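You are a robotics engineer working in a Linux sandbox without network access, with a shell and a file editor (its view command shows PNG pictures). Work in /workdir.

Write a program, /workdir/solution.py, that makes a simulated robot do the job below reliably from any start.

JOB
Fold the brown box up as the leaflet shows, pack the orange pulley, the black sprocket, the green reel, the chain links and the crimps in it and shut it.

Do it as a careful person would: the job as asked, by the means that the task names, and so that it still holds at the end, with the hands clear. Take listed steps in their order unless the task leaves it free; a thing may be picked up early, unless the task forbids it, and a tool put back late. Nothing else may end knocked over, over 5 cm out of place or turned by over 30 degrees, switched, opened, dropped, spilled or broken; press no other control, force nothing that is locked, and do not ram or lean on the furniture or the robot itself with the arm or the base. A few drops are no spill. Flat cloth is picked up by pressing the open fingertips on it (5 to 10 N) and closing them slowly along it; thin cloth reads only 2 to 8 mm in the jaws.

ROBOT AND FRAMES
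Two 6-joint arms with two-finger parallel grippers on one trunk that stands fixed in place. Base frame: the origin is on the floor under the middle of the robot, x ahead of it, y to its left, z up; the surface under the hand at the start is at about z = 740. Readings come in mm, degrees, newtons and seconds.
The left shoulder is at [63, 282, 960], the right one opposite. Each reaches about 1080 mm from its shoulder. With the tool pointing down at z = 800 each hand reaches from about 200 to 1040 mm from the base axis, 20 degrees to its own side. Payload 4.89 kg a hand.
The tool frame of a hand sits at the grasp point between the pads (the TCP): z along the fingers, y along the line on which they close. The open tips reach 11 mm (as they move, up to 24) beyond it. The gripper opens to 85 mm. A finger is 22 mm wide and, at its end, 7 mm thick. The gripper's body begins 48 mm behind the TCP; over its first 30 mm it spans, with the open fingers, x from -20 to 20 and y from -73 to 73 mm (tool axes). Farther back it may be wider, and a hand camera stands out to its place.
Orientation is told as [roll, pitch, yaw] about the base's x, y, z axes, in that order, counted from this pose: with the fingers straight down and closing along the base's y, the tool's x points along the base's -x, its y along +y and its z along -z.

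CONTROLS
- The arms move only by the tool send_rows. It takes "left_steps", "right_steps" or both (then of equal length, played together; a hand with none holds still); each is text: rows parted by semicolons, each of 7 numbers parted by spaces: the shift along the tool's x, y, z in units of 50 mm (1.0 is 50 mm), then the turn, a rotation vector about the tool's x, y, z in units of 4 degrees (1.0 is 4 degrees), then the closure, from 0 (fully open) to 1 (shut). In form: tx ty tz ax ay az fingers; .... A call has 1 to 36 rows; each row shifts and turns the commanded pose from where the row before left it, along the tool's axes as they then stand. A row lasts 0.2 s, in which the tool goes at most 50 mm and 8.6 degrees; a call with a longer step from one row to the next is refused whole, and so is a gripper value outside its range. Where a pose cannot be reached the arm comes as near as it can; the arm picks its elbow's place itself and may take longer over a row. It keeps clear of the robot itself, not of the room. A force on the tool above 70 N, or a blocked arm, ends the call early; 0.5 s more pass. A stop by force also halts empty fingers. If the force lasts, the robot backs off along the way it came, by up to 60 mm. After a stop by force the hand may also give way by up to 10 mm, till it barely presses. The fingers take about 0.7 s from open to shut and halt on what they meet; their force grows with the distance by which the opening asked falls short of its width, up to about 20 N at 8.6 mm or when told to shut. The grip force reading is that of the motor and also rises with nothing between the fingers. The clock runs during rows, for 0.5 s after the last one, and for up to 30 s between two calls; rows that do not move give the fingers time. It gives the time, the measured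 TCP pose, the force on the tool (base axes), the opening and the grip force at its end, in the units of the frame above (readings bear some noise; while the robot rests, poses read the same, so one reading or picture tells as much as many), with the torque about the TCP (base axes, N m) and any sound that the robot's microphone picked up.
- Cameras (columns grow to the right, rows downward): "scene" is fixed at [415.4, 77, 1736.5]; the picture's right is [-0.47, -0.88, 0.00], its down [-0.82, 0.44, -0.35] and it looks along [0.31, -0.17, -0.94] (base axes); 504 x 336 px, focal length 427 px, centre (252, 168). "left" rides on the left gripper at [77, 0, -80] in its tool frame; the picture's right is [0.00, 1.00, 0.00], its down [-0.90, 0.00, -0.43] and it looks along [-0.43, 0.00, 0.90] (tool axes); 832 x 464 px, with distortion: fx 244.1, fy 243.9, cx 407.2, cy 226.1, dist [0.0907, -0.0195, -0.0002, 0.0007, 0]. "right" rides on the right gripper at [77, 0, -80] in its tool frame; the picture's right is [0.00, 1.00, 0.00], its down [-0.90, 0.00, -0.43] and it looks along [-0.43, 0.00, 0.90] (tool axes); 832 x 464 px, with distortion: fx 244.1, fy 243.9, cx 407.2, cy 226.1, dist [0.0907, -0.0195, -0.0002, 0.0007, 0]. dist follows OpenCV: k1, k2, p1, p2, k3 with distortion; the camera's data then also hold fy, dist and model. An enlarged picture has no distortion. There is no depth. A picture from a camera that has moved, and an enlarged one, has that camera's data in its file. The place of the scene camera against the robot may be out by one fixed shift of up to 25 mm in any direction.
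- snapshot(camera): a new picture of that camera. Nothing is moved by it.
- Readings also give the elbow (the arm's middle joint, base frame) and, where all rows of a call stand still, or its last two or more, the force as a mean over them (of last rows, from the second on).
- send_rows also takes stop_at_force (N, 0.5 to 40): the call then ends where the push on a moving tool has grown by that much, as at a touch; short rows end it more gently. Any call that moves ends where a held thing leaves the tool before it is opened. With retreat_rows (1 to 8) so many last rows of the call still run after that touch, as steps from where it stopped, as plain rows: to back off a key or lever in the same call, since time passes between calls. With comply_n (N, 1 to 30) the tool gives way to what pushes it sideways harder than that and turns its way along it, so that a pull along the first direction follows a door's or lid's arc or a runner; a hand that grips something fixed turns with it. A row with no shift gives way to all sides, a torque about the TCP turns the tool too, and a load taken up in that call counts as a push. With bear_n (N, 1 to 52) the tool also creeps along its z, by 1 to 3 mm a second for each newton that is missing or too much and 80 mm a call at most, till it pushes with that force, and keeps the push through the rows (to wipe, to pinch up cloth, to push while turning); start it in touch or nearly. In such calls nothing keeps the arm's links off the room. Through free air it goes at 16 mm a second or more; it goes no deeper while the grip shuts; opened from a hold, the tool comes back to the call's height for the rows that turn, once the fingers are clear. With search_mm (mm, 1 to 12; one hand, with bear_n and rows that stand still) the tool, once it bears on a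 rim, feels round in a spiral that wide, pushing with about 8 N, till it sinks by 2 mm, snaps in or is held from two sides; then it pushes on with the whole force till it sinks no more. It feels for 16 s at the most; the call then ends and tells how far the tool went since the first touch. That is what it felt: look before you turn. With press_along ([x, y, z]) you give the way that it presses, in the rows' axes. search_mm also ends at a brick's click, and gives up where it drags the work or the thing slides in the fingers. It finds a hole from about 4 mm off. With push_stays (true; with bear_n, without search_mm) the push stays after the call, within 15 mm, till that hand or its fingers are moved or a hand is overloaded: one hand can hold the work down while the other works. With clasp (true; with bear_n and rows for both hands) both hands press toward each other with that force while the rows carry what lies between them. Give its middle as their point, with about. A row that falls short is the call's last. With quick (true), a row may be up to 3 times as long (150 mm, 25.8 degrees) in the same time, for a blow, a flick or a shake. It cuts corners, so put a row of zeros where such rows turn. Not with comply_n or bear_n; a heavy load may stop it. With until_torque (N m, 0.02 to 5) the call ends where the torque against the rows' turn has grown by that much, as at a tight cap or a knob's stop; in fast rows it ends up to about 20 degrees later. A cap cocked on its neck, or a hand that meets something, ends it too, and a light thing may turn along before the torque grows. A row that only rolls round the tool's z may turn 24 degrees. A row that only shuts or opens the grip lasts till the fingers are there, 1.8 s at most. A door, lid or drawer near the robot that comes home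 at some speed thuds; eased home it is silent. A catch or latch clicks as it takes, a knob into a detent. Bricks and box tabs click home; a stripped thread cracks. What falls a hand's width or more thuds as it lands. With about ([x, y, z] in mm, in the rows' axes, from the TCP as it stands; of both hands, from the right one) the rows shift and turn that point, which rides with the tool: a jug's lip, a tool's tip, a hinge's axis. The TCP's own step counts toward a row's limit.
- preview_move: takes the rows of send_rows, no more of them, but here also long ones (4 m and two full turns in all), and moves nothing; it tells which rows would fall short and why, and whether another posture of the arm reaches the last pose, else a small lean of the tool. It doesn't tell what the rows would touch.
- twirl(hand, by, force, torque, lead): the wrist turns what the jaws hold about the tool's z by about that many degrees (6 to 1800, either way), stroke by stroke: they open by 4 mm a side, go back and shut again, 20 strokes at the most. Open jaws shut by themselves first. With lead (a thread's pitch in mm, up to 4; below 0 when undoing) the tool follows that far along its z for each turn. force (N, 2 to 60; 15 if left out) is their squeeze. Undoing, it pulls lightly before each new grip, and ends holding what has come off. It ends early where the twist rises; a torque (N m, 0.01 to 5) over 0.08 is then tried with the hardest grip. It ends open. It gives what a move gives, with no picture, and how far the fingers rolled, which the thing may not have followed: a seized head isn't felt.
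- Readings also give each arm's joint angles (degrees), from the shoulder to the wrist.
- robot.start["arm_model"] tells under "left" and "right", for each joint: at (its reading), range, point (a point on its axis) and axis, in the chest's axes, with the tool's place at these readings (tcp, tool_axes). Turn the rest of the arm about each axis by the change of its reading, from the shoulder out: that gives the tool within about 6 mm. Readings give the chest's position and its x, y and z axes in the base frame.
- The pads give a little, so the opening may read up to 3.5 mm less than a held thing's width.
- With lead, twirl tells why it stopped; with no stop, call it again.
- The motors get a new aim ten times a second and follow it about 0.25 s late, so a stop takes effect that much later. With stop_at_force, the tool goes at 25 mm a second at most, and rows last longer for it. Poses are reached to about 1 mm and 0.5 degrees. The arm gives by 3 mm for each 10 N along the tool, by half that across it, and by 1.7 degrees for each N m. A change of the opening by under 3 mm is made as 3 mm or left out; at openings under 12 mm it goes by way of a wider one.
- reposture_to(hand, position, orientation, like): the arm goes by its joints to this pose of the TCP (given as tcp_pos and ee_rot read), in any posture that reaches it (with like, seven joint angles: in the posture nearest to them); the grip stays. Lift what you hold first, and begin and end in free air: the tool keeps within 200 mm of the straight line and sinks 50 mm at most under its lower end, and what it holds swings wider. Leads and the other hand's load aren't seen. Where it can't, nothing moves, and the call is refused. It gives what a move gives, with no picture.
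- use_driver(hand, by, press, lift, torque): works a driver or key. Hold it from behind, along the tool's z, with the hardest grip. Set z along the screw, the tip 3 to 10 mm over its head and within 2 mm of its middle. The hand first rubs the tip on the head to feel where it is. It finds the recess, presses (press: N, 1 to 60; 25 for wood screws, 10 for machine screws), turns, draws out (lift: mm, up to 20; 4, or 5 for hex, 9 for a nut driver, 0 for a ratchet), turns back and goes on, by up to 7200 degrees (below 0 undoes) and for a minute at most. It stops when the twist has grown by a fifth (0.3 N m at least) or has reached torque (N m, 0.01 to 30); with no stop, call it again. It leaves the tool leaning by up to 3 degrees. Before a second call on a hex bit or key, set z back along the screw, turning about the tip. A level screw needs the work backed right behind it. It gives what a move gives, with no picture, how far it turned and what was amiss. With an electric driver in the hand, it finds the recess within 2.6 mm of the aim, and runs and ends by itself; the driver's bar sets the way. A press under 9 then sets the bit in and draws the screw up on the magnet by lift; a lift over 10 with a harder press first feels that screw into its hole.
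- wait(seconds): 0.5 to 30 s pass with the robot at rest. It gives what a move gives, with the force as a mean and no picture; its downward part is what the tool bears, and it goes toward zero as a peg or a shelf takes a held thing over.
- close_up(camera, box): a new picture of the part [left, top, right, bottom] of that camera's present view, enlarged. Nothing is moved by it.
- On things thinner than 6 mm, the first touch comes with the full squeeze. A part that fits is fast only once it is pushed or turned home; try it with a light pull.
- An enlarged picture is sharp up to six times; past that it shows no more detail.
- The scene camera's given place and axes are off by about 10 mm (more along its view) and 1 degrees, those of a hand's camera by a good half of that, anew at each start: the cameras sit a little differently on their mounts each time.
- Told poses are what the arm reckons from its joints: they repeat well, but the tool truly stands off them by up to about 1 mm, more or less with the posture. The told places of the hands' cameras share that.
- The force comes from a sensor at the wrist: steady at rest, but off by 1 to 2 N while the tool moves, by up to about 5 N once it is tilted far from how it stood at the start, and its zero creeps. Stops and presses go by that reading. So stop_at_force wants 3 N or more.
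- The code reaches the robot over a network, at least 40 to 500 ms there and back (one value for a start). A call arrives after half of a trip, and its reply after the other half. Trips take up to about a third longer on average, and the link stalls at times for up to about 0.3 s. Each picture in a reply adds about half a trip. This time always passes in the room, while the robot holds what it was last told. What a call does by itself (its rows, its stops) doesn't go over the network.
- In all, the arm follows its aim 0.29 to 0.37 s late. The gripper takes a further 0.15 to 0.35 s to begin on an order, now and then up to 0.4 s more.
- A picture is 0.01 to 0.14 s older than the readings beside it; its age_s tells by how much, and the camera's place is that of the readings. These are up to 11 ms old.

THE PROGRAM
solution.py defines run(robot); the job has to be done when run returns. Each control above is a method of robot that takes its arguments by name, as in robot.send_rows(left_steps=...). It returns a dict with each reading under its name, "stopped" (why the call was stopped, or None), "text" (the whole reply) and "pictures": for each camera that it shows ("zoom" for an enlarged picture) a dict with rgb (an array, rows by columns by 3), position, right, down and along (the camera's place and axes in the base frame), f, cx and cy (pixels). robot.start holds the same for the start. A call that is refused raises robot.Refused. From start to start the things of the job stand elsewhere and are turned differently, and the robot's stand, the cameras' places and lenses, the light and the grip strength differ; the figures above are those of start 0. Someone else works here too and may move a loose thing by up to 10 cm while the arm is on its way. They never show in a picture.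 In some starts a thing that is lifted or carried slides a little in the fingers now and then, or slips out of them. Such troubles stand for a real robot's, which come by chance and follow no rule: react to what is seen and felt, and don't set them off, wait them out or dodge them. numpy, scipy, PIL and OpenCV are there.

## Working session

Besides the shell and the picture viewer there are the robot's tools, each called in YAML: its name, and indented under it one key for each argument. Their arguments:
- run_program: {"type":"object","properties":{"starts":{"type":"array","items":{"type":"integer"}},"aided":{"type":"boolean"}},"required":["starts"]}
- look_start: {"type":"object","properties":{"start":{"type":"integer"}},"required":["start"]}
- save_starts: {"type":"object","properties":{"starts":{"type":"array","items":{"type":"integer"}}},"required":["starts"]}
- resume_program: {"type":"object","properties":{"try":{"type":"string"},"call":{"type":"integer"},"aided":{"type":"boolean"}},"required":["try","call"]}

Start 0 reads:
time: 0.0
left_tcp_pos: [476.7, 294.6, 1048.1]
left_ee_rot: [0.0, 0.0, 0.0]
left_wrist_force: [0.2, 0.1, 0.1]
left_ft_torque: [-0.01, 0.03, 0.0]
left_width: 85.2
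left_grasp_force: 0.0
left_joint angles: [-1.2, -9.1, 0.0, 112.3, 103.2, 90.0, -1.2]
left_elbow: [-6.9, 412.1, 1379.9]
right_tcp_pos: [721.5, -298.1, 997.4]
right_ee_rot: [0.0, -0.1, 0.0]
right_wrist_force: [0.0, 0.2, -0.1]
right_ft_torque: [-0.02, 0.0, 0.0]
right_width: 85.2
right_grasp_force: 0.0
right_joint angles: [-1.0, 25.2, 0.0, 80.3, 105.7, 90.0, -1.1]
right_elbow: [241.0, -415.9, 1344.1]
chest position: [0.1, 0.0, 960.1]
chest axes: [[1.0, 0.0, 0.0], [0.0, 1.0, 0.0], [0.0, 0.0, 1.0]]
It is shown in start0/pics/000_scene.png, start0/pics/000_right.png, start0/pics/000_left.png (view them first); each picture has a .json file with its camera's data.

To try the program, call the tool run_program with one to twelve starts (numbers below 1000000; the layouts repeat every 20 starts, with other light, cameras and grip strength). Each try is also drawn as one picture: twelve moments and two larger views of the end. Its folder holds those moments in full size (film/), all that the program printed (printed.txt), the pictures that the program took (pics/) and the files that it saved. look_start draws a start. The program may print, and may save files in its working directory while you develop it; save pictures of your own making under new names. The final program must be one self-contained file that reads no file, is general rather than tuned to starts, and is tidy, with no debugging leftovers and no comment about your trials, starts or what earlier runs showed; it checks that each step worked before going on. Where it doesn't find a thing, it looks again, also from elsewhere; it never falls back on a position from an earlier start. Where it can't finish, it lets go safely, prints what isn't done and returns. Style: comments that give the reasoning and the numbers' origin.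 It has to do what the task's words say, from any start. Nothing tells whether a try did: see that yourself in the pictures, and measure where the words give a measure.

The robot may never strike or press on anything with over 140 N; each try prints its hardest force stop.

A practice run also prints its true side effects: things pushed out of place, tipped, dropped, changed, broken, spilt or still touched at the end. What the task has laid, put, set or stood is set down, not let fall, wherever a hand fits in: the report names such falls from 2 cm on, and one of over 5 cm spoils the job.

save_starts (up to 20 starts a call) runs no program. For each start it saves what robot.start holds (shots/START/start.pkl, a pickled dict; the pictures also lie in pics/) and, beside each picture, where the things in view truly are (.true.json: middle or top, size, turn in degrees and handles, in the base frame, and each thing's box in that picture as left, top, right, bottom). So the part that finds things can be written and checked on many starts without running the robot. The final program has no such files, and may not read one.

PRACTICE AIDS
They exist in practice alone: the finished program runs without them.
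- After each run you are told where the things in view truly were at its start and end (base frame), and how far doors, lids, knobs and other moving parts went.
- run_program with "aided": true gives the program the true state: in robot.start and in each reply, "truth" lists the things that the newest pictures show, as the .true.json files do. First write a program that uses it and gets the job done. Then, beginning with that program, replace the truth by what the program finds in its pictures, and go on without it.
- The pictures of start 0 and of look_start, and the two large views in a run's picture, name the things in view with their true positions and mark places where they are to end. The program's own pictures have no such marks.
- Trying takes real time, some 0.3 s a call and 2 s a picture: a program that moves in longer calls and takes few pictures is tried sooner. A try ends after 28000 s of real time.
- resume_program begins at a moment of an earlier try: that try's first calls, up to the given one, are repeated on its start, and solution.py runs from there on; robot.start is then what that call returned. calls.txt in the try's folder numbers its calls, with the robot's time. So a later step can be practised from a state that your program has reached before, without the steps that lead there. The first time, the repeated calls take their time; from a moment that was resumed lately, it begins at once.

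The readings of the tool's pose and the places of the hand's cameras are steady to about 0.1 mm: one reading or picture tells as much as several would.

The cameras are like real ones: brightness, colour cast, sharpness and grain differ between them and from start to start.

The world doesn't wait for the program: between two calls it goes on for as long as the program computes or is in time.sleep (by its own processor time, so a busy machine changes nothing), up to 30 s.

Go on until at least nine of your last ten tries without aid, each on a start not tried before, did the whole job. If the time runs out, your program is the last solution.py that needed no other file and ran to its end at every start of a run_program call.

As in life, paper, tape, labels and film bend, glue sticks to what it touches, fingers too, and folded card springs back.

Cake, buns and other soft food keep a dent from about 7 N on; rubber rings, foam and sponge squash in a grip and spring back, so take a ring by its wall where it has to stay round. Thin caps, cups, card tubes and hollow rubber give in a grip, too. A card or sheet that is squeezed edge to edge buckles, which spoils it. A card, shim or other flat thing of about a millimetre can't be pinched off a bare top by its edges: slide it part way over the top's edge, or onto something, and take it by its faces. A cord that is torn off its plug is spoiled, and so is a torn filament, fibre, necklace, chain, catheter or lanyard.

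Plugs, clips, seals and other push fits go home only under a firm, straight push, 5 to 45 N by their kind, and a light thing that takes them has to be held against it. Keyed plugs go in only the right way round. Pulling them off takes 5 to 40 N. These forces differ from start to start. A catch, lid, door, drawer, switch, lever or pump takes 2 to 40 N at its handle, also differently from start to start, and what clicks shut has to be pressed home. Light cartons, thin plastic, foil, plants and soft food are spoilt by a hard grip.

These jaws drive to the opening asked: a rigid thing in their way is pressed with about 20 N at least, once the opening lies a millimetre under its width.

```bash
cd /workdir; ls -laR . | head -60; nproc; free -g; python3 -c "import numpy, scipy, cv2, PIL; print(numpy.__version__, scipy.__version__, cv2.__version__, PIL.__version__)"; pip list 2>/dev/null | head -60
```

```text
.:
total 16
drwxr-xr-x  4 agent agent 4096 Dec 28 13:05 .
drwxr-xr-x 22 root  root  4096 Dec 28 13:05 ..
drwxr-xr-x  2 agent agent 4096 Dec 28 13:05 pics
drwxr-xr-x  3 agent agent 4096 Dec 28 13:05 start0

./pics:
total 8
drwxr-xr-x 2 agent agent 4096 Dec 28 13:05 .
drwxr-xr-x 4 agent agent 4096 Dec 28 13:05 ..

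./start0:
total 12
drwxr-xr-x 3 agent agent 4096 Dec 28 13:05 .
drwxr-xr-x 4 agent agent 4096 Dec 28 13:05 ..
drwxr-xr-x 2 agent agent 4096 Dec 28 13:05 pics

./start0/pics:
total 1232
drwxr-xr-x 2 agent agent   4096 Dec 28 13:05 .
drwxr-xr-x 3 agent agent   4096 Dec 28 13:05 ..
-rw-r--r-- 1 agent agent    271 Jan  1  1970 000_left.json
-rw-r--r-- 1 agent agent 470695 Jan  1  1970 000_left.png
-rw-r--r-- 1 agent agent    275 Jan  1  1970 000_right.json
-rw-r--r-- 1 agent agent 479018 Jan  1  1970 000_right.png
-rw-r--r-- 1 agent agent    196 Jan  1  1970 000_scene.json
-rw-r--r-- 1 agent agent 287533 Jan  1  1970 000_scene.png
2
               total        used        free      shared  buff/cache   available
Mem:               3           0           3           0           0           3
Swap:              0           0           0
2.3.5 1.16.1 4.12.0 12.3.0
```

View /workdir/start0/pics/000_scene.png

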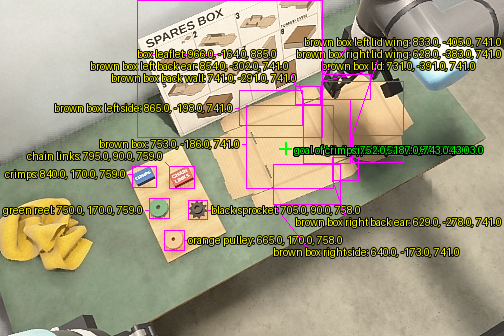

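View /workdir/start0/pics/000_right.png

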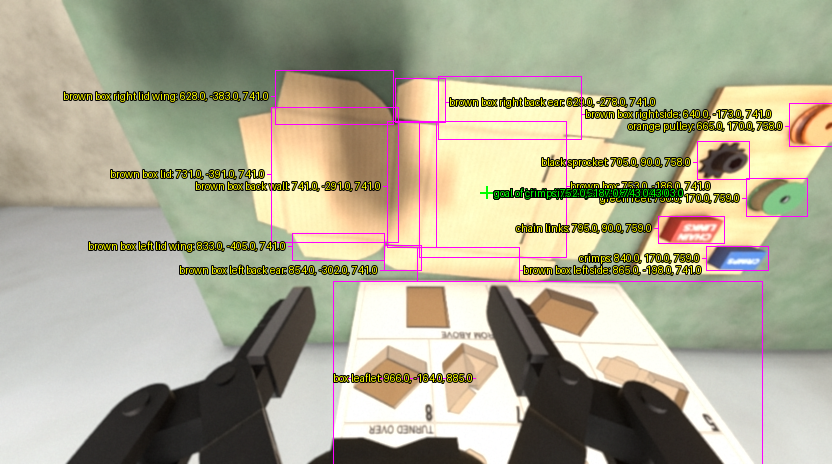

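View /workdir/start0/pics/000_left.png

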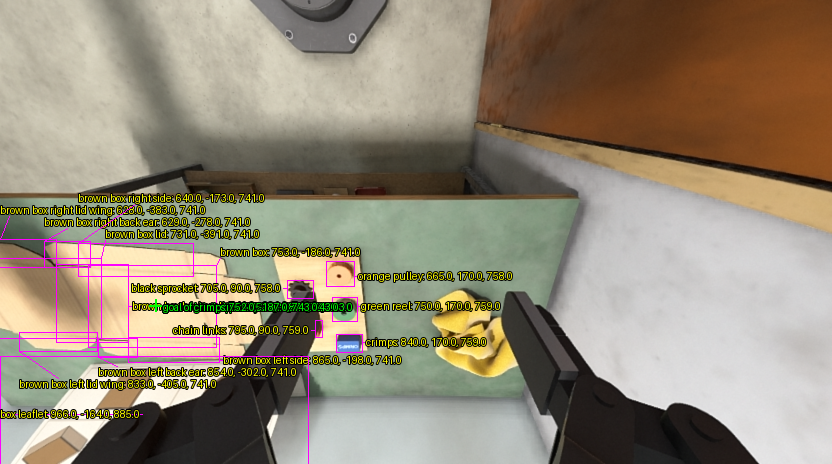

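save_starts:
  starts: [0,1,2,3,4,5,6,7,8,9,10,11,12,13,14,15,16,17,18,19]

```text
shots/0: start.pkl, pics/000_scene.true.json, pics/000_right.true.json, pics/000_left.true.json
shots/1: start.pkl, pics/000_scene.true.json, pics/000_right.true.json, pics/000_left.true.json
shots/2: start.pkl, pics/000_scene.true.json, pics/000_right.true.json, pics/000_left.true.json
shots/3: start.pkl, pics/000_scene.true.json, pics/000_right.true.json, pics/000_left.true.json
shots/4: start.pkl, pics/000_scene.true.json, pics/000_right.true.json, pics/000_left.true.json
shots/5: start.pkl, pics/000_scene.true.json, pics/000_right.true.json, pics/000_left.true.json
shots/6: start.pkl, pics/000_scene.true.json, pics/000_right.true.json, pics/000_left.true.json
shots/7: start.pkl, pics/000_scene.true.json, pics/000_right.true.json, pics/000_left.true.json
shots/8: start.pkl, pics/000_scene.true.json, pics/000_right.true.json, pics/000_left.true.json
shots/9: start.pkl, pics/000_scene.true.json, pics/000_right.true.json, pics/000_left.true.json
shots/10: start.pkl, pics/000_scene.true.json, pics/000_right.true.json, pics/000_left.true.json
shots/11: start.pkl, pics/000_scene.true.json, pics/000_right.true.json, pics/000_left.true.json
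shots/12: start.pkl, pics/000_scene.true.json, pics/000_right.true.json, pics/000_left.true.json
shots/13: start.pkl, pics/000_scene.true.json, pics/000_right.true.json, pics/000_left.true.json
shots/14: start.pkl, pics/000_scene.true.json, pics/000_right.true.json, pics/000_left.true.json
shots/15: start.pkl, pics/000_scene.true.json, pics/000_right.true.json, pics/000_left.true.json
shots/16: start.pkl, pics/000_scene.true.json, pics/000_right.true.json, pics/000_left.true.json
shots/17: start.pkl, pics/000_scene.true.json, pics/000_right.true.json, pics/000_left.true.json
shots/18: start.pkl, pics/000_scene.true.json, pics/000_right.true.json, pics/000_left.true.json
shots/19: start.pkl, pics/000_scene.true.json, pics/000_right.true.json, pics/000_left.true.json
```

```bash
cd /workdir; cat start0/pics/*.json; ls -R shots | head -40
```

```text
{"position": [399.6, 294.9, 1128.0], "right": [0.0003, 1.0, -0.0011], "down": [0.9023, 0.0002, 0.431], "along": [0.431, -0.0011, -0.9023], "f": 244.1, "cx": 407.2, "cy": 226.1, "fy": 243.9, "dist": [0.0907, -0.0195, -0.0002, 0.0007, 0], "model": "radial", "age_s": 0.037}{"position": [644.4, -298.4, 1076.6], "right": [-0.0001, 1.0, -0.0018], "down": [0.9016, 0.0008, 0.4327], "along": [0.4327, -0.0016, -0.9016], "f": 244.1, "cx": 407.2, "cy": 226.1, "fy": 243.9, "dist": [0.0907, -0.0195, -0.0002, 0.0007, 0], "model": "radial", "age_s": 0.025}{"position": [415.4, 77.0, 1736.5], "right": [-0.4729, -0.8811, 0.0], "down": [-0.8242, 0.4424, -0.3536], "along": [0.3116, -0.1672, -0.9354], "f": 427.1, "cx": 252.0, "cy": 168.0, "age_s": 0.042}shots:
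0
1
10
11
12
13
14
15
16
17
18
19
2
3
4
5
6
7
8
9

shots/0:
pics
start.pkl

shots/0/pics:
000_left.json
000_left.png
000_left.true.json
000_right.json
000_right.png
000_right.true.json
000_scene.json
000_scene.png
000_scene.true.json

shots/1:
pics
start.pkl
```

```bash
cd /workdir; cat shots/0/pics/000_scene.true.json; echo; python3 -c "
import pickle
s=pickle.load(open('shots/0/start.pkl','rb'))
for k,v in s.items():
    if k=='pictures':
        for c,p in v.items(): print(c,{a:(b if a!='rgb' else b.shape) for a,b in p.items()})
    else: print(k,':',v)
"
python3 -c "
from PIL import Image
W=Image.new('RGB',(504*4,336*5))
for i in range(20):
    W.paste(Image.open(f'shots/{i}/pics/000_scene.png'),((i%4)*504,(i//4)*336))
W.save('pics/all_scene.png')
"
```

```text
{"time_s": 0.0, "things": [{"name": "brown box", "centre": [753.0, -186.0, 741.0], "size": [178.0, 163.0, 3.0], "yaw": 174.0, "tilt": 0, "foot_top_z": [740.0, 743.0], "box": [246, 105, 333, 188]}, {"name": "orange pulley", "centre": [665.0, 170.0, 758.0], "size": [44.0, 43.0, 16.0], "yaw": -90.0, "tilt": 0, "foot_top_z": [750.0, 766.0], "box": [164, 230, 184, 250]}, {"name": "brown box inside", "top": [752.0, -187.0, 743.0], "size": [151.0, 126.0], "yaw": 174.0}, {"name": "black sprocket", "centre": [705.0, 90.0, 758.0], "size": [39.0, 45.0, 17.0], "yaw": -90.0, "tilt": 0, "foot_top_z": [750.0, 767.0], "box": [188, 200, 207, 219]}, {"name": "green reel", "centre": [750.0, 170.0, 759.0], "size": [44.0, 44.0, 18.0], "yaw": -90.0, "tilt": 0, "foot_top_z": [750.0, 768.0], "box": [149, 198, 169, 218]}, {"name": "chain links", "centre": [795.0, 90.0, 759.0], "size": [50.0, 34.0, 18.0], "yaw": -90.0, "tilt": 0, "foot_top_z": [750.0, 768.0], "box": [169, 166, 194, 188]}, {"name": "crimps", "centre": [840.0, 170.0, 759.0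], "size": [46.0, 30.0, 18.0], "yaw": -90.0, "tilt": 0, "foot_top_z": [750.0, 768.0], "box": [132, 166, 156, 187]}, {"name": "brown box back wall", "centre": [741.0, -291.0, 741.0], "moves": "turns", "axis": [-0.99, 0.11, 0.0], "pivot": [744.0, -267.0, 741.0], "now": -0.0, "shut_open": [90.0, 0.0], "box": [303, 99, 350, 163]}, {"name": "brown box lid", "centre": [731.0, -391.0, 741.0], "moves": "turns", "axis": [-0.99, 0.11, 0.0], "pivot": [739.0, -314.0, 741.0], "now": 0.0, "shut_open": [90.0, 0.0], "box": [321, 81, 403, 155]}, {"name": "brown box right back ear", "centre": [629.0, -278.0, 741.0], "handles": [[631.0, -299.0, 741.0]], "moves": "turns", "axis": [-0.99, 0.11, 0.0], "pivot": [631.0, -251.0, 741.0], "now": 0.0, "shut_open": [90.0, 0.0], "box": [332, 157, 358, 180]}, {"name": "brown box right lid wing", "centre": [628.0, -383.0, 741.0], "handles": [[613.0, -392.0, 741.0]], "moves": "turns", "axis": [0.11, 0.99, 0.0], "pivot": [647.0, -382.0, 741.0], "now": 0.0, "shut_open": [90.0, 0.0], "box": [352, 135, 403, 162]}, {"name": "brown box left back ear", "centre": [854.0, -302.0, 741.0], "handles": [[842.0, -322.0, 741.0]], "moves": "turns", "axis": [-0.99, 0.11, 0.0], "pivot": [857.0, -275.0, 741.0], "now": 0.0, "shut_open": [90.0, 0.0], "box": [295, 86, 320, 104]}, {"name": "brown box right side", "centre": [640.0, -173.0, 741.0], "moves": "turns", "axis": [0.11, 0.99, 0.0], "pivot": [664.0, -176.0, 741.0], "now": 0.0, "shut_open": [90.0, 0.0], "box": [273, 164, 340, 204]}, {"name": "brown box left lid wing", "centre": [833.0, -405.0, 741.0], "handles": [[845.0, -417.0, 741.0]], "moves": "turns", "axis": [-0.11, -0.99, 0.0], "pivot": [815.0, -400.0, 741.0], "now": 0.0, "shut_open": [90.0, 0.0], "box": [322, 74, 370, 99]}, {"name": "brown box left side", "centre":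 [865.0, -198.0, 741.0], "moves": "turns", "axis": [-0.11, -0.99, 0.0], "pivot": [841.0, -195.0, 741.0], "now": 0.0, "shut_open": [90.0, 0.0], "box": [239, 90, 302, 125]}, {"name": "box leaflet", "centre": [966.0, -164.0, 885.0], "size": [420.0, 136.0, 290.0], "yaw": -90.0, "tilt": 0, "foot_top_z": [740.0, 1030.0], "box": [137, 0, 322, 137]}]}
stopped : None
text : time: 0.0
left_tcp_pos: [476.7, 294.6, 1048.1]
left_ee_rot: [0.0, 0.0, 0.0]
left_wrist_force: [0.2, 0.1, 0.1]
left_ft_torque: [-0.01, 0.03, 0.0]
left_width: 85.2
left_grasp_force: 0.0
left_joint angles: [-1.2, -9.1, 0.0, 112.3, 103.2, 90.0, -1.2]
left_elbow: [-6.9, 412.1, 1379.9]
right_tcp_pos: [721.5, -298.1, 997.4]
right_ee_rot: [0.0, -0.1, 0.0]
right_wrist_force: [0.0, 0.2, -0.1]
right_ft_torque: [-0.02, 0.0, 0.0]
right_width: 85.2
right_grasp_force: 0.0
right_joint angles: [-1.0, 25.2, 0.0, 80.3, 105.7, 90.0, -1.1]
right_elbow: [241.0, -415.9, 1344.1]
chest position: [0.1, 0.0, 960.1]
chest axes: [[1.0, 0.0, 0.0], [0.0, 1.0, 0.0], [0.0, 0.0, 1.0]]
time : 0.0
left_tcp_pos : [476.7, 294.6, 1048.1]
left_ee_rot : [0.0, 0.0, 0.0]
left_wrist_force : [0.2, 0.1, 0.1]
left_ft_torque : [-0.01, 0.03, 0.0]
left_width : 85.2
left_grasp_force : 0.0
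left_joint angles : [-1.2, -9.1, 0.0, 112.3, 103.2, 90.0, -1.2]
left_elbow : [-6.9, 412.1, 1379.9]
right_tcp_pos : [721.5, -298.1, 997.4]
right_ee_rot : [0.0, -0.1, 0.0]
right_wrist_force : [0.0, 0.2, -0.1]
right_ft_torque : [-0.02, 0.0, 0.0]
right_width : 85.2
right_grasp_force : 0.0
right_joint angles : [-1.0, 25.2, 0.0, 80.3, 105.7, 90.0, -1.1]
right_elbow : [241.0, -415.9, 1344.1]
chest position : [0.1, 0.0, 960.1]
chest axes : [[1.0, 0.0, 0.0], [0.0, 1.0, 0.0], [0.0, 0.0, 1.0]]
scene {'position': array([ 415.4,   77. , 1736.5]), 'right': array([-0.4729, -0.8811,  0.    ]), 'down': array([-0.8242,  0.4424, -0.3536]), 'along': array([ 0.3116, -0.1672, -0.9354]), 'f': 427.1, 'cx': 252.0, 'cy': 168.0, 'age_s': 0.042, 'rgb': (336, 504, 3)}
right {'position': array([ 644.4, -298.4, 1076.6]), 'right': array([-1.0e-04,  1.0e+00, -1.8e-03]), 'down': array([9.016e-01, 8.000e-04, 4.327e-01]), 'along': array([ 0.4327, -0.0016, -0.9016]), 'f': 244.1, 'cx': 407.2, 'cy': 226.1, 'fy': 243.9, 'dist': array([ 0.0907, -0.0195, -0.0002,  0.0007,  0.    ]), 'model': 'radial', 'age_s': 0.025, 'rgb': (464, 832, 3)}
left {'position': array([ 399.6,  294.9, 1128. ]), 'right': array([ 3.0e-04,  1.0e+00, -1.1e-03]), 'down': array([9.023e-01, 2.000e-04, 4.310e-01]), 'along': array([ 0.431 , -0.0011, -0.9023]), 'f': 244.1, 'cx': 407.2, 'cy': 226.1, 'fy': 243.9, 'dist': array([ 0.0907, -0.0195, -0.0002,  0.0007,  0.    ]), 'model': 'radial', 'age_s': 0.037, 'rgb': (464, 832, 3)}
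arm_model : {'left': {'at': [-1.2, -9.14, 0.01, 112.31, 103.17, 89.99, -1.19], 'range': [[-170.0, 170.0], [-95.0, 112.0], [0.0, 0.0], [2.0, 164.0], [-66.0, 273.0], [-170.0, 170.0], [-175.0, 175.0]], 'point': [[60.0, 420.0, 0.0], [62.9, 282.0, 0.0], [62.9, 282.0, 0.0], [-7.3, 411.6, 419.6], [374.3, 419.6, 330.3], [376.9, 292.6, 330.3], [476.9, 294.7, 230.3]], 'axis': [[0.0, 0.0, -1.0], [-0.021, 0.9998, 0.0], [0.0, 0.0, 0.0], [-0.021, 0.9998, 0.0], [0.021, -0.9998, 0.0], [0.9998, 0.021, -0.0001], [0.0001, 0.0001, 1.0]], 'slides': [False, False, False, False, False, False, False], 'tcp': [476.9, 294.7, 88.2], 'tool_axes': [[-1.0, -0.0002, 0.0001], [-0.0002, 1.0, -0.0001], [-0.0001, -0.0001, -1.0]]}, 'right': {'at': [-1.04, 25.22, 0.0, 80.34, 105.68, 90.03, -1.09], 'range': [[-170.0, 170.0], [-95.0, 112.0], [0.0, 0.0], [2.0, 164.0], [-66.0, 273.0], [-170.0, 170.0], [-175.0, 175.0]], 'point': [[60.0, -420.0, 0.0], [62.5, -282.0, 0.0], [62.5, -282.0, 0.0], [241.2, -416.3, 384.5], [618.8, -423.2, 279.4], [621.1, -296.2, 279.4], [721.3, -298.1, 179.6]], 'axis': [[0.0, 0.0, 1.0], [0.0182, 0.9998, 0.0], [0.0, 0.0, 0.0], [0.0182, 0.9998, 0.0], [-0.0182, -0.9998, 0.0], [-0.9998, 0.0182, -0.0021], [0.0021, -0.0006, -1.0]], 'slides': [False, False, False, False, False, False, False], 'tcp': [721.6, -298.2, 37.5], 'tool_axes': [[-1.0, -0.0008, -0.0021], [-0.0008, 1.0, -0.0006], [0.0021, -0.0006, -1.0]]}}
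```

View /workdir/pics/all_scene.png

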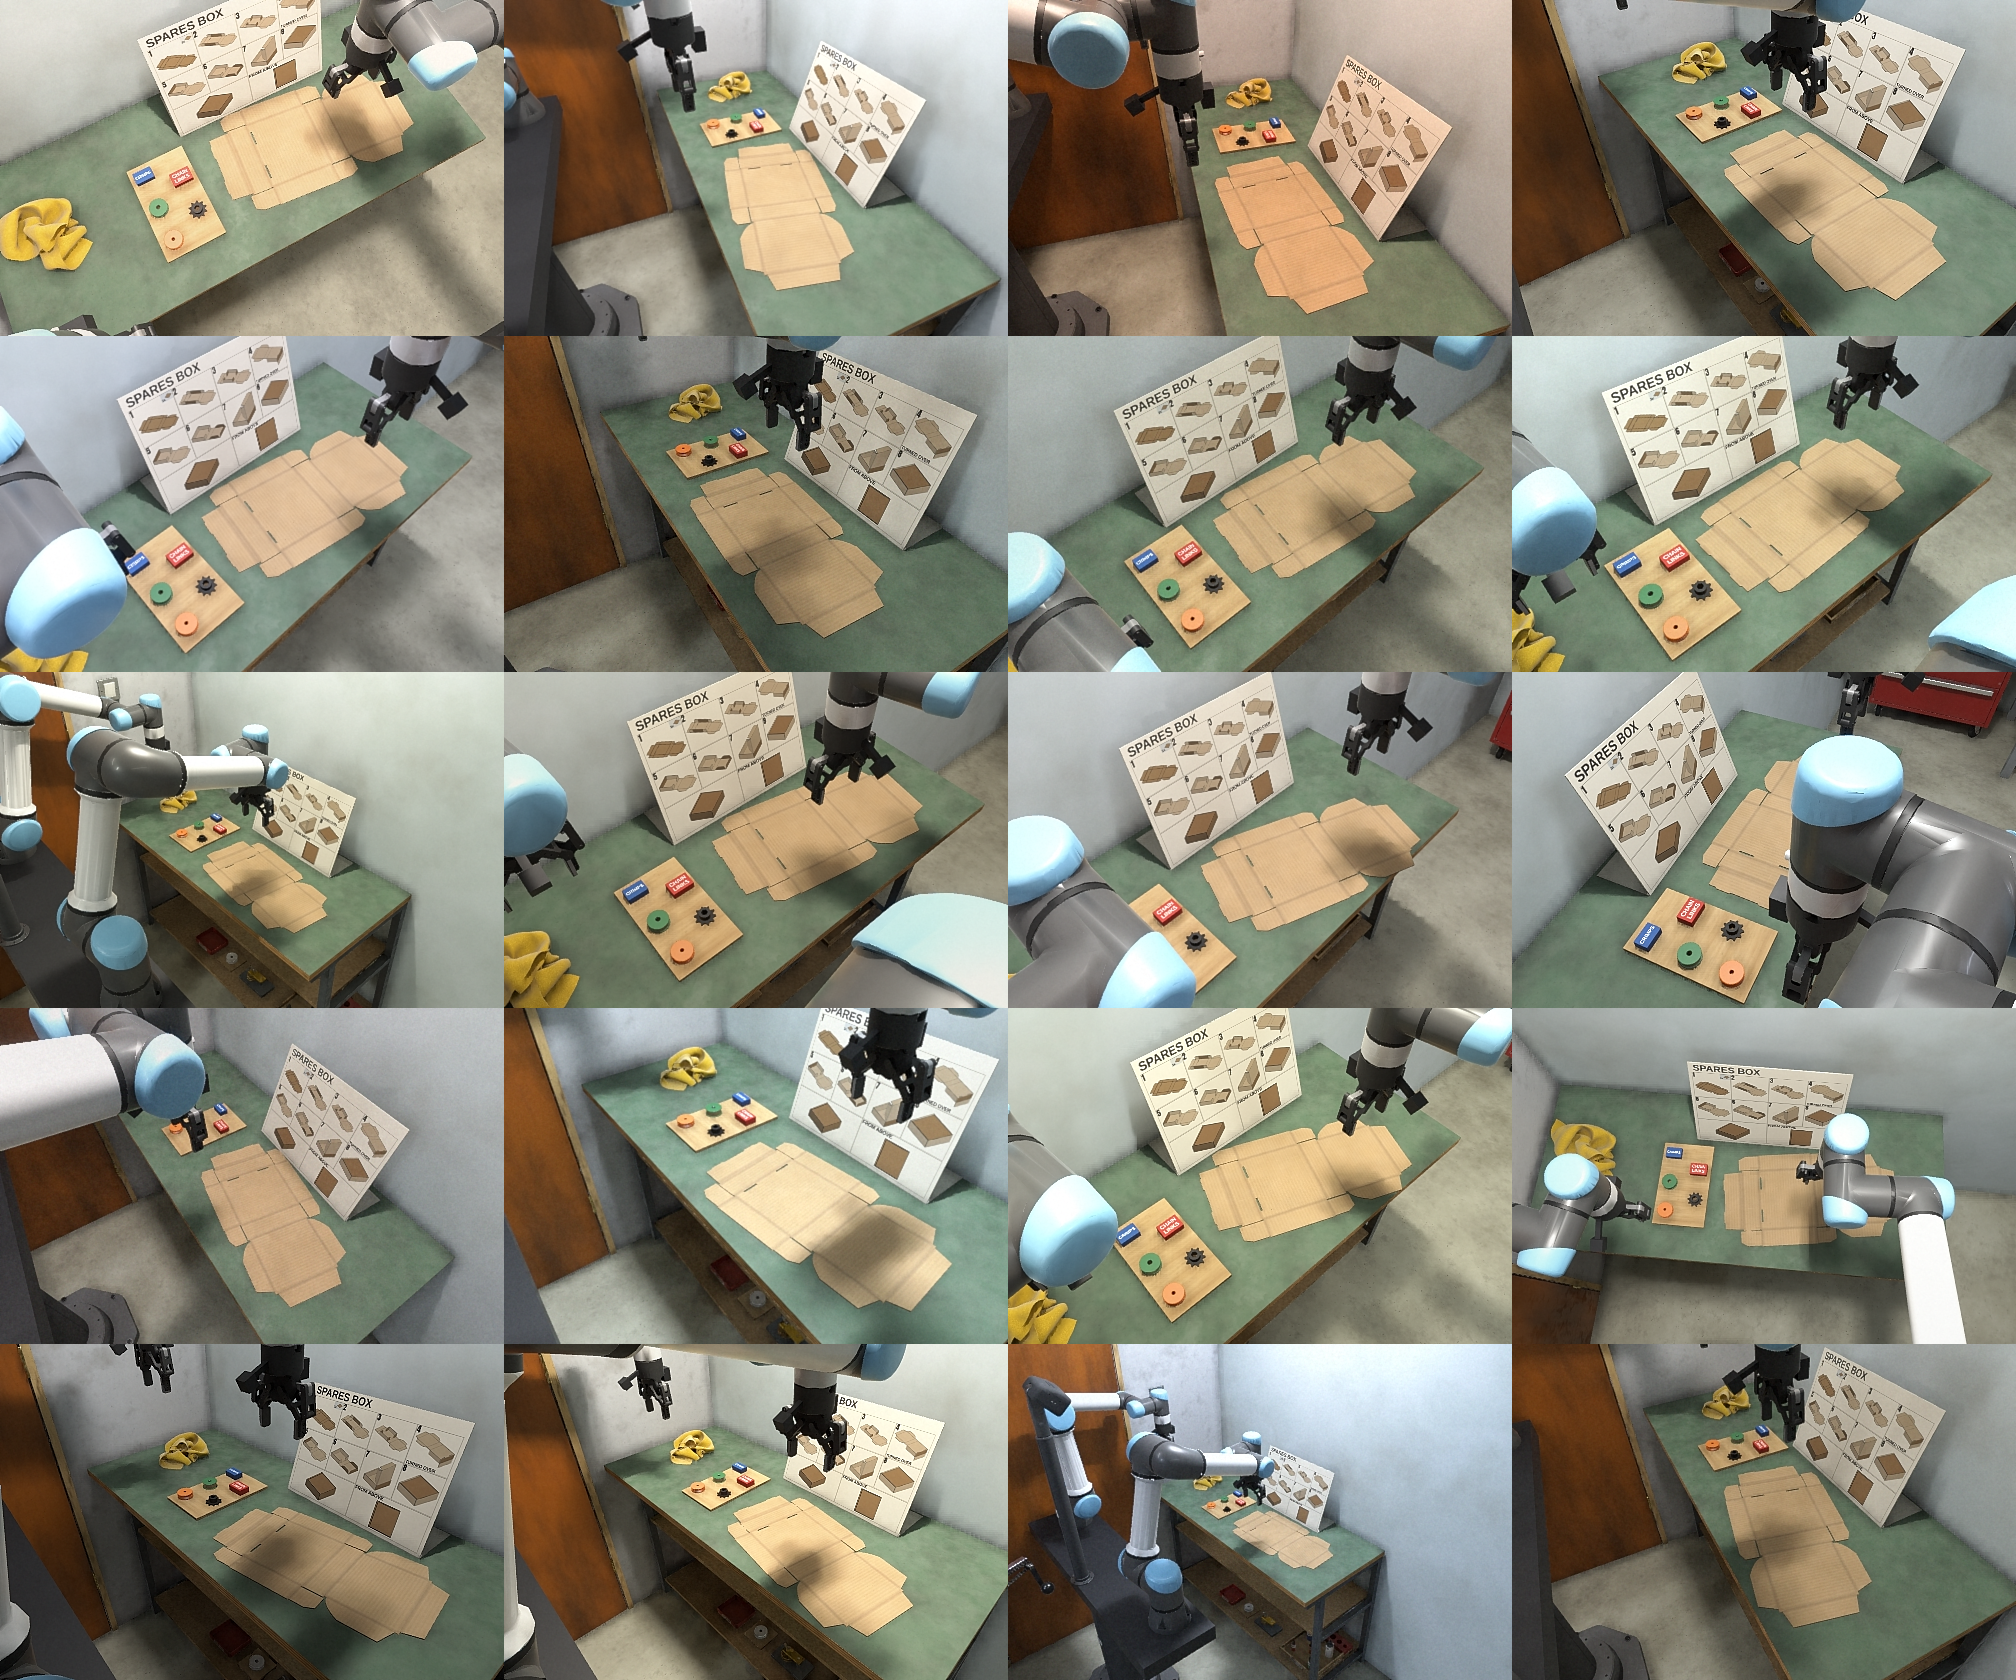

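```bash
cd /workdir; python3 -c "
import json,pickle
for i in range(20):
    T={}
    for c in ['scene','left','right']:
        for t in json.load(open(f'shots/{i}/pics/000_{c}.true.json'))['things']: T[t['name']]=t
    s=pickle.load(open(f'shots/{i}/start.pkl','rb'))
    def g(n):
        t=T.get(n); 
        return (t['centre'],t.get('yaw')) if t else None
    print(i,g('brown box'),T['brown box']['size'],g('box leaflet'),g('orange pulley'),g('crimps'), s['left_tcp_pos'],s['right_tcp_pos'],s['chest position'])
names=set()
for i in range(20):
    for c in ['scene','left','right']:
        for t in json.load(open(f'shots/{i}/pics/000_{c}.true.json'))['things']: names.add(t['name'])
print(names)
for i in [1,5,15]:
  for t in json.load(open(f'shots/{i}/pics/000_scene.true.json'))['things']: print(i,t)
"
```

```text
0 ([753.0, -186.0, 741.0], 174.0) [178.0, 163.0, 3.0] ([966.0, -164.0, 885.0], -90.0) ([665.0, 170.0, 758.0], -90.0) ([840.0, 170.0, 759.0], -90.0) [476.7, 294.6, 1048.1] [721.5, -298.1, 997.4] [0.1, 0.0, 960.1]
1 ([740.0, -181.0, 741.0], 167.0) [178.0, 163.0, 3.0] None ([665.0, 170.0, 758.0], -90.0) ([840.0, 170.0, 759.0], -90.0) [582.5, 306.7, 1034.6] [522.1, -204.4, 1068.3] [-0.1, -0.0, 959.9]
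2 ([828.0, -193.0, 741.0], -176.0) [178.0, 163.0, 3.0] None ([765.0, 170.0, 758.0], -90.0) ([940.0, 170.0, 759.0], -90.0) [557.5, 233.3, 1053.4] [620.4, -276.3, 996.2] [0.0, -0.1, 960.0]
3 ([745.0, -199.0, 741.0], -180.0) [178.0, 163.0, 3.0] None ([665.0, 170.0, 758.0], -90.0) ([840.0, 170.0, 759.0], -90.0) [556.8, 273.6, 1053.3] [690.3, -210.1, 986.6] [0.0, -0.1, 960.1]
4 ([738.0, -177.0, 741.0], 171.0) [178.0, 163.0, 3.0] None ([665.0, 170.0, 758.0], -90.0) ([840.0, 170.0, 759.0], -90.0) [660.2, 274.0, 1076.9] [597.4, -255.6, 1059.1] [0.1, -0.1, 960.0]
5 ([719.0, -168.0, 741.0], 178.0) [178.0, 163.0, 3.0] ([971.0, -199.0, 885.0], -88.0) ([665.0, 170.0, 758.0], -90.0) ([840.0, 170.0, 759.0], -90.0) [650.8, 377.6, 1025.5] [703.4, -257.9, 1011.1] [0.1, 0.0, 960.0]
6 ([738.0, -181.0, 741.0], 173.0) [178.0, 163.0, 3.0] None ([665.0, 170.0, 758.0], -90.0) ([840.0, 170.0, 759.0], -90.0) [559.5, 345.1, 1012.3] [664.2, -232.5, 1026.6] [0.0, 0.1, 960.0]
7 ([642.0, -109.0, 741.0], -178.0) [178.0, 163.0, 3.0] None ([565.0, 220.0, 758.0], -90.0) ([740.0, 220.0, 759.0], -90.0) [596.1, 345.4, 994.3] [593.4, -225.1, 999.4] [0.0, 0.2, 960.2]
8 ([671.0, -188.0, 741.0], 173.0) [178.0, 163.0, 3.0] None ([615.0, 170.0, 758.0], -90.0) ([790.0, 170.0, 759.0], -90.0) [628.9, 313.7, 973.7] [645.5, -232.4, 1003.2] [0.1, -0.2, 960.1]
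9 ([647.0, -154.0, 741.0], 170.0) [178.0, 163.0, 3.0] None ([565.0, 220.0, 758.0], -90.0) ([740.0, 220.0, 759.0], -90.0) [627.6, 367.6, 1048.8] [545.0, -130.2, 990.6] [-0.1, -0.1, 959.8]
10 ([714.0, -189.0, 741.0], 161.0) [178.0, 163.0, 3.0] None ([665.0, 170.0, 758.0], -90.0) ([840.0, 170.0, 759.0], -90.0) [570.5, 295.6, 1012.5] [631.9, -299.8, 1030.9] [0.0, -0.0, 960.1]
11 ([716.0, -173.0, 741.0], 179.0) [178.0, 163.0, 3.0] None ([665.0, 170.0, 758.0], -90.0) ([840.0, 170.0, 759.0], -90.0) [524.5, 198.0, 986.9] [606.9, -230.1, 1043.6] [0.1, 0.1, 959.8]
12 ([748.0, -197.0, 741.0], 170.0) [178.0, 163.0, 3.0] None ([665.0, 170.0, 758.0], -90.0) ([840.0, 170.0, 759.0], -90.0) [570.6, 256.5, 1077.0] [574.8, -185.7, 1059.6] [-0.1, 0.1, 960.0]
13 ([661.0, -192.0, 741.0], -173.0) [178.0, 163.0, 3.0] ([921.0, -172.0, 885.0], -89.0) ([615.0, 170.0, 758.0], -90.0) ([790.0, 170.0, 759.0], -90.0) [658.2, 289.1, 1049.3] [709.8, -329.1, 1008.3] [-0.0, -0.1, 960.0]
14 ([738.0, -91.0, 741.0], 159.0) [178.0, 163.0, 3.0] None ([665.0, 270.0, 758.0], -90.0) ([840.0, 270.0, 759.0], -90.0) [669.7, 375.5, 1062.7] [614.8, -174.1, 1002.4] [-0.1, 0.0, 959.9]
15 ([686.0, -177.0, 741.0], -172.0) [178.0, 163.0, 3.0] None ([615.0, 170.0, 758.0], -90.0) ([790.0, 170.0, 759.0], -90.0) [527.7, 190.0, 1065.5] [658.9, -258.4, 1023.5] [0.1, -0.1, 960.0]
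16 ([625.0, -151.0, 741.0], -170.0) [178.0, 163.0, 3.0] ([875.0, -150.0, 885.0], -91.0) ([565.0, 220.0, 758.0], -90.0) ([740.0, 220.0, 759.0], -90.0) [561.9, 279.9, 1051.4] [602.9, -126.7, 1039.1] [0.1, -0.1, 960.0]
17 ([713.0, -193.0, 741.0], 169.0) [178.0, 163.0, 3.0] None ([665.0, 170.0, 758.0], -90.0) ([840.0, 170.0, 759.0], -90.0) [646.0, 305.7, 975.7] [663.3, -263.2, 1016.8] [0.0, 0.3, 960.0]
18 ([754.0, -194.0, 741.0], -177.0) [178.0, 163.0, 3.0] None ([665.0, 170.0, 758.0], -90.0) ([840.0, 170.0, 759.0], -90.0) [522.6, 319.1, 1055.7] [618.4, -219.4, 990.5] [0.1, 0.1, 960.0]
19 ([721.0, -186.0, 741.0], 167.0) [178.0, 163.0, 3.0] None ([665.0, 170.0, 758.0], -90.0) ([840.0, 170.0, 759.0], -90.0) [710.9, 317.1, 1029.3] [671.9, -249.1, 1038.7] [-0.0, 0.1, 960.1]
{'brown box right lid wing', 'brown box wall top', 'chain links', 'brown box right front ear', 'orange pulley', 'duster', 'brown box inside', 'goods board', 'brown box inner wall', 'brown box left back ear', 'brown box right side', 'brown box left lid wing', 'brown box back wall', 'brown box front wall', 'brown box lid flap', 'brown box', 'brown box right back ear', 'brown box left side', 'box leaflet', 'green reel', 'black sprocket', 'crimps', 'brown box lid'}
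1 {'name': 'brown box', 'centre': [740.0, -181.0, 741.0], 'size': [178.0, 163.0, 3.0], 'yaw': 167.0, 'tilt': 0, 'foot_top_z': [740.0, 743.0], 'box': [237, 162, 311, 208]}
1 {'name': 'orange pulley', 'centre': [665.0, 170.0, 758.0], 'size': [44.0, 43.0, 16.0], 'yaw': -90.0, 'tilt': 0, 'foot_top_z': [750.0, 766.0], 'box': [203, 119, 216, 129]}
1 {'name': 'brown box inside', 'top': [740.0, -182.0, 743.0], 'size': [151.0, 126.0], 'yaw': 167.0}
1 {'name': 'black sprocket', 'centre': [705.0, 90.0, 758.0], 'size': [39.0, 45.0, 17.0], 'yaw': -90.0, 'tilt': 0, 'foot_top_z': [750.0, 767.0], 'box': [221, 129, 235, 139]}
1 {'name': 'green reel', 'centre': [750.0, 170.0, 759.0], 'size': [44.0, 44.0, 18.0], 'yaw': -90.0, 'tilt': 0, 'foot_top_z': [750.0, 768.0], 'box': [226, 114, 238, 124]}
1 {'name': 'chain links', 'centre': [795.0, 90.0, 759.0], 'size': [50.0, 34.0, 18.0], 'yaw': -90.0, 'tilt': 0, 'foot_top_z': [750.0, 768.0], 'box': [245, 120, 260, 134]}
1 {'name': 'crimps', 'centre': [840.0, 170.0, 759.0], 'size': [46.0, 30.0, 18.0], 'yaw': -90.0, 'tilt': 0, 'foot_top_z': [750.0, 768.0], 'box': [249, 108, 262, 119]}
1 {'name': 'brown box right back ear', 'centre': [606.0, -258.0, 741.0], 'handles': [[606.0, -279.0, 741.0]], 'moves': 'turns', 'axis': [-0.97, 0.23, 0.0], 'pivot': [612.0, -231.0, 741.0], 'now': 0.0, 'shut_open': [90.0, 0.0], 'box': [227, 207, 247, 225]}
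1 {'name': 'brown box right side', 'centre': [630.0, -155.0, 741.0], 'moves': 'turns', 'axis': [0.23, 0.97, 0.0], 'pivot': [654.0, -161.0, 741.0], 'now': 0.0, 'shut_open': [90.0, 0.0], 'box': [221, 169, 245, 210]}
1 {'name': 'brown box right lid wing', 'centre': [592.0, -361.0, 741.0], 'handles': [[577.0, -369.0, 741.0]], 'moves': 'turns', 'axis': [0.23, 0.97, 0.0], 'pivot': [611.0, -363.0, 741.0], 'now': 0.0, 'shut_open': [90.0, 0.0], 'box': [236, 223, 260, 273]}
1 {'name': 'goods board', 'centre': [750.0, 130.0, 745.0], 'size': [150.0, 250.0, 10.0], 'yaw': -90.0, 'tilt': 0, 'foot_top_z': [740.0, 750.0], 'box': [196, 110, 278, 148]}
1 {'name': 'duster', 'centre': [824.0, 429.0, 760.0], 'corners': [[891.0, 562.0, 746.0], [714.0, 404.0, 759.0], [795.0, 344.0, 749.0], [919.0, 548.0, 758.0]], 'top_z': 810.0, 'own_corners': [[754.0, 343.0, 741.0], [852.0, 386.0, 741.0], [919.0, 548.0, 758.0], [801.0, 362.0, 798.0]], 'lies_open': 0.27, 'box': [204, 72, 248, 102]}
1 {'name': 'brown box right front ear', 'centre': [655.0, -51.0, 741.0], 'handles': [[664.0, -29.0, 741.0]], 'moves': 'turns', 'axis': [0.97, -0.23, 0.0], 'pivot': [647.0, -79.0, 741.0], 'now': -0.0, 'shut_open': [90.0, 0.0], 'box': [220, 157, 236, 171]}
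1 {'name': 'brown box back wall', 'centre': [716.0, -284.0, 741.0], 'moves': 'turns', 'axis': [-0.97, 0.23, 0.0], 'pivot': [722.0, -260.0, 741.0], 'now': -0.0, 'shut_open': [90.0, 0.0], 'box': [245, 199, 317, 222]}
1 {'name': 'brown box lid', 'centre': [693.0, -382.0, 741.0], 'moves': 'turns', 'axis': [-0.97, 0.23, 0.0], 'pivot': [711.0, -307.0, 741.0], 'now': 0.0, 'shut_open': [90.0, 0.0], 'box': [249, 212, 337, 275]}
1 {'name': 'brown box front wall', 'centre': [764.0, -78.0, 741.0], 'moves': 'turns', 'axis': [0.97, -0.23, 0.0], 'pivot': [759.0, -101.0, 741.0], 'now': -0.0, 'shut_open': [90.0, 0.0], 'box': [234, 153, 295, 169]}
5 {'name': 'brown box', 'centre': [719.0, -168.0, 741.0], 'size': [178.0, 163.0, 3.0], 'yaw': 178.0, 'tilt': 0, 'foot_top_z': [740.0, 743.0], 'box': [210, 151, 312, 217]}
5 {'name': 'orange pulley', 'centre': [665.0, 170.0, 758.0], 'size': [44.0, 43.0, 16.0], 'yaw': -90.0, 'tilt': 0, 'foot_top_z': [750.0, 766.0], 'box': [171, 108, 188, 121]}
5 {'name': 'brown box inside', 'top': [719.0, -170.0, 743.0], 'size': [151.0, 126.0], 'yaw': 178.0}
5 {'name': 'black sprocket', 'centre': [705.0, 90.0, 758.0], 'size': [39.0, 45.0, 17.0], 'yaw': -90.0, 'tilt': 0, 'foot_top_z': [750.0, 767.0], 'box': [197, 119, 214, 131]}
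5 {'name': 'green reel', 'centre': [750.0, 170.0, 759.0], 'size': [44.0, 44.0, 18.0], 'yaw': -90.0, 'tilt': 0, 'foot_top_z': [750.0, 768.0], 'box': [199, 100, 215, 113]}
5 {'name': 'chain links', 'centre': [795.0, 90.0, 759.0], 'size': [50.0, 34.0, 18.0], 'yaw': -90.0, 'tilt': 0, 'foot_top_z': [750.0, 768.0], 'box': [225, 107, 244, 123]}
5 {'name': 'crimps', 'centre': [840.0, 170.0, 759.0], 'size': [46.0, 30.0, 18.0], 'yaw': -90.0, 'tilt': 0, 'foot_top_z': [750.0, 768.0], 'box': [226, 91, 242, 105]}
5 {'name': 'brown box back wall', 'centre': [715.0, -274.0, 741.0], 'moves': 'turns', 'axis': [-1.0, 0.03, 0.0], 'pivot': [716.0, -250.0, 741.0], 'now': -0.0, 'shut_open': [90.0, 0.0], 'box': [243, 189, 325, 233]}
5 {'name': 'brown box right back ear', 'centre': [602.0, -270.0, 741.0], 'handles': [[606.0, -290.0, 741.0]], 'moves': 'turns', 'axis': [-1.0, 0.03, 0.0], 'pivot': [603.0, -243.0, 741.0], 'now': 0.0, 'shut_open': [90.0, 0.0], 'box': [222, 216, 254, 240]}
5 {'name': 'brown box lid', 'centre': [712.0, -374.0, 741.0], 'moves': 'turns', 'axis': [-1.0, 0.03, 0.0], 'pivot': [715.0, -298.0, 741.0], 'now': 0.0, 'shut_open': [90.0, 0.0], 'box': [256, 203, 372, 289]}
5 {'name': 'brown box left back ear', 'centre': [828.0, -277.0, 741.0], 'handles': [[818.0, -297.0, 741.0]], 'moves': 'turns', 'axis': [-1.0, 0.03, 0.0], 'pivot': [830.0, -250.0, 741.0], 'now': 0.0, 'shut_open': [90.0, 0.0], 'box': [312, 182, 339, 203]}
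5 {'name': 'brown box right side', 'centre': [606.0, -164.0, 741.0], 'moves': 'turns', 'axis': [0.03, 1.0, 0.0], 'pivot': [630.0, -165.0, 741.0], 'now': 0.0, 'shut_open': [90.0, 0.0], 'box': [192, 174, 242, 224]}
5 {'name': 'brown box right lid wing', 'centre': [609.0, -374.0, 741.0], 'handles': [[595.0, -384.0, 741.0]], 'moves': 'turns', 'axis': [0.03, 1.0, 0.0], 'pivot': [627.0, -372.0, 741.0], 'now': 0.0, 'shut_open': [90.0, 0.0], 'box': [250, 233, 296, 289]}
5 {'name': 'brown box left side', 'centre': [832.0, -172.0, 741.0], 'moves': 'turns', 'axis': [-0.03, -1.0, 0.0], 'pivot': [808.0, -171.0, 741.0], 'now': 0.0, 'shut_open': [90.0, 0.0], 'box': [275, 146, 328, 188]}
5 {'name': 'box leaflet', 'centre': [971.0, -199.0, 885.0], 'size': [420.0, 136.0, 290.0], 'yaw': -88.0, 'tilt': 0, 'foot_top_z': [740.0, 1030.0], 'box': [280, 14, 474, 215]}
5 {'name': 'brown box left lid wing', 'centre': [815.0, -381.0, 741.0], 'handles': [[828.0, -393.0, 741.0]], 'moves': 'turns', 'axis': [-0.03, -1.0, 0.0], 'pivot': [796.0, -377.0, 741.0], 'now': 0.0, 'shut_open': [90.0, 0.0], 'box': [325, 204, 379, 249]}
15 {'name': 'brown box', 'centre': [686.0, -177.0, 741.0], 'size': [178.0, 163.0, 3.0], 'yaw': -172.0, 'tilt': 0, 'foot_top_z': [740.0, 743.0], 'box': [246, 161, 305, 222]}
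15 {'name': 'orange pulley', 'centre': [615.0, 170.0, 758.0], 'size': [44.0, 43.0, 16.0], 'yaw': -90.0, 'tilt': 0, 'foot_top_z': [750.0, 766.0], 'box': [145, 194, 162, 210]}
15 {'name': 'brown box inside', 'top': [686.0, -179.0, 743.0], 'size': [151.0, 126.0], 'yaw': -172.0}
15 {'name': 'black sprocket', 'centre': [655.0, 90.0, 758.0], 'size': [39.0, 45.0, 17.0], 'yaw': -90.0, 'tilt': 0, 'foot_top_z': [750.0, 767.0], 'box': [175, 184, 191, 199]}
15 {'name': 'green reel', 'centre': [700.0, 170.0, 759.0], 'size': [44.0, 44.0, 18.0], 'yaw': -90.0, 'tilt': 0, 'foot_top_z': [750.0, 768.0], 'box': [150, 166, 166, 182]}
15 {'name': 'chain links', 'centre': [745.0, 90.0, 759.0], 'size': [50.0, 34.0, 18.0], 'yaw': -90.0, 'tilt': 0, 'foot_top_z': [750.0, 768.0], 'box': [177, 155, 196, 169]}
15 {'name': 'crimps', 'centre': [790.0, 170.0, 759.0], 'size': [46.0, 30.0, 18.0], 'yaw': -90.0, 'tilt': 0, 'foot_top_z': [750.0, 768.0], 'box': [154, 139, 171, 151]}
15 {'name': 'brown box back wall', 'centre': [701.0, -282.0, 741.0], 'moves': 'turns', 'axis': [-0.99, -0.14, 0.0], 'pivot': [697.0, -258.0, 741.0], 'now': -0.0, 'shut_open': [90.0, 0.0], 'box': [302, 167, 316, 219]}
15 {'name': 'brown box right back ear', 'centre': [589.0, -297.0, 741.0], 'handles': [[596.0, -317.0, 741.0]], 'moves': 'turns', 'axis': [-0.99, -0.14, 0.0], 'pivot': [584.0, -270.0, 741.0], 'now': 0.0, 'shut_open': [90.0, 0.0], 'box': [304, 219, 325, 235]}
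15 {'name': 'brown box right side', 'centre': [574.0, -193.0, 741.0], 'moves': 'turns', 'axis': [-0.14, 0.99, 0.0], 'pivot': [598.0, -190.0, 741.0], 'now': 0.0, 'shut_open': [90.0, 0.0], 'box': [250, 219, 306, 238]}
15 {'name': 'brown box lid', 'centre': [715.0, -381.0, 741.0], 'moves': 'turns', 'axis': [-0.99, -0.14, 0.0], 'pivot': [704.0, -305.0, 741.0], 'now': 0.0, 'shut_open': [90.0, 0.0], 'box': [354, 158, 375, 215]}
15 {'name': 'brown box right lid wing', 'centre': [613.0, -399.0, 741.0], 'handles': [[601.0, -412.0, 741.0]], 'moves': 'turns', 'axis': [-0.14, 0.99, 0.0], 'pivot': [631.0, -393.0, 741.0], 'now': 0.0, 'shut_open': [90.0, 0.0], 'box': [327, 214, 373, 229]}
15 {'name': 'brown box left back ear', 'centre': [812.0, -265.0, 741.0], 'handles': [[806.0, -287.0, 741.0]], 'moves': 'turns', 'axis': [-0.99, -0.14, 0.0], 'pivot': [809.0, -238.0, 741.0], 'now': 0.0, 'shut_open': [90.0, 0.0], 'box': [298, 146, 306, 157]}
15 {'name': 'brown box left side', 'centre': [798.0, -161.0, 741.0], 'moves': 'turns', 'axis': [0.14, -0.99, 0.0], 'pivot': [774.0, -165.0, 741.0], 'now': 0.0, 'shut_open': [90.0, 0.0], 'box': [246, 145, 299, 163]}
15 {'name': 'brown box front wall', 'centre': [671.0, -72.0, 741.0], 'moves': 'turns', 'axis': [0.99, 0.14, 0.0], 'pivot': [674.0, -96.0, 741.0], 'now': -0.0, 'shut_open': [90.0, 0.0], 'box': [230, 163, 249, 223]}
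15 {'name': 'brown box left lid wing', 'centre': [817.0, -370.0, 741.0], 'handles': [[832.0, -379.0, 741.0]], 'moves': 'turns', 'axis': [0.14, -0.99, 0.0], 'pivot': [798.0, -369.0, 741.0], 'now': 0.0, 'shut_open': [90.0, 0.0], 'box': [353, 146, 365, 159]}
```

```bash
mkdir -p /workdir/dev; cd /workdir; cat > dev/base.py <<'EOF'
import numpy as np, cv2, pickle
from scipy.spatial.transform import Rotation as Rot
R0=np.diag([-1.,1.,-1.])
def rpy(r,p,y): return Rot.from_euler('xyz',[r,p,y],degrees=True).as_matrix()@R0
class Bot:
    def __init__(s,robot):
        s.r=robot; s.last=robot.start
        s.cmd={h:s.pose(h) for h in('left','right')}
        s.grip={h:max(0,min(1,1-s.last[h+'_width']/85.)) for h in('left','right')}
    def pose(s,h): return np.array(s.last[h+'_tcp_pos'],float), rpy(*s.last[h+'_ee_rot'])
    def rows(s,h,path,step=45,turn=8):
        p,R=s.pose(h); out=[]
        for (q,Q,g) in path:
            q=np.array(q,float)
            rv=Rot.from_matrix(R.T@Q).as_rotvec()
            n=max(1,int(np.ceil(max(np.linalg.norm(q-p)/step,np.degrees(np.linalg.norm(rv))/turn))))
            d=(q-p)/n; dR=Rot.from_rotvec(rv/n).as_matrix()
            for i in range(n):
                out.append(list(R.T@d/50)+list(np.degrees(rv/n)/4)+[g]); R=R@dR
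            p=q
        return out
    def go(s,h,q,Q,g=None,step=45,turn=8,**kw):
        if g is not None: s.grip[h]=g
        rows=s.rows(h,[(q,Q,s.grip[h])],step,turn)
        for i in range(0,len(rows),36):
            s.last=s.r.send_rows(**{h+'_steps':';'.join(' '.join('%.5f'%v for v in r) for r in rows[i:i+36])},**kw)
            if s.last['stopped']: print('stopped',s.last['stopped']); break
        return s.last
EOF
cat dev/base.py > solution.py; cat >> solution.py <<'EOF'
def run(robot):
    b=Bot(robot)
    print(robot.start.get('truth'))
    r=b.go('right',[700,-164,1010],rpy(0,-40,0))
    print(r['text']); print(r.keys(), r['pictures'].keys())
    r=robot.snapshot(camera='right'); print(r['text'])
    for box in ([200,60,420,240],[400,60,620,240],[200,200,420,380],[400,200,620,380]):
        r=robot.close_up(camera='right',box=box)
    print(r['text']); print({k:v for k,v in r['pictures']['zoom'].items() if k!='rgb'})
    r=b.go('right',[700,-250,960],rpy(0,25,0))
    r=robot.snapshot(camera='right')
    r=b.go('right',[700,-100,900],rpy(0,25,0))
    r=robot.snapshot(camera='right')
    r=b.go('right',[700,-400,900],rpy(0,25,0))
    r=robot.snapshot(camera='right')
    print(r.get('truth'))
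EOF
```

```text
(no output)
```

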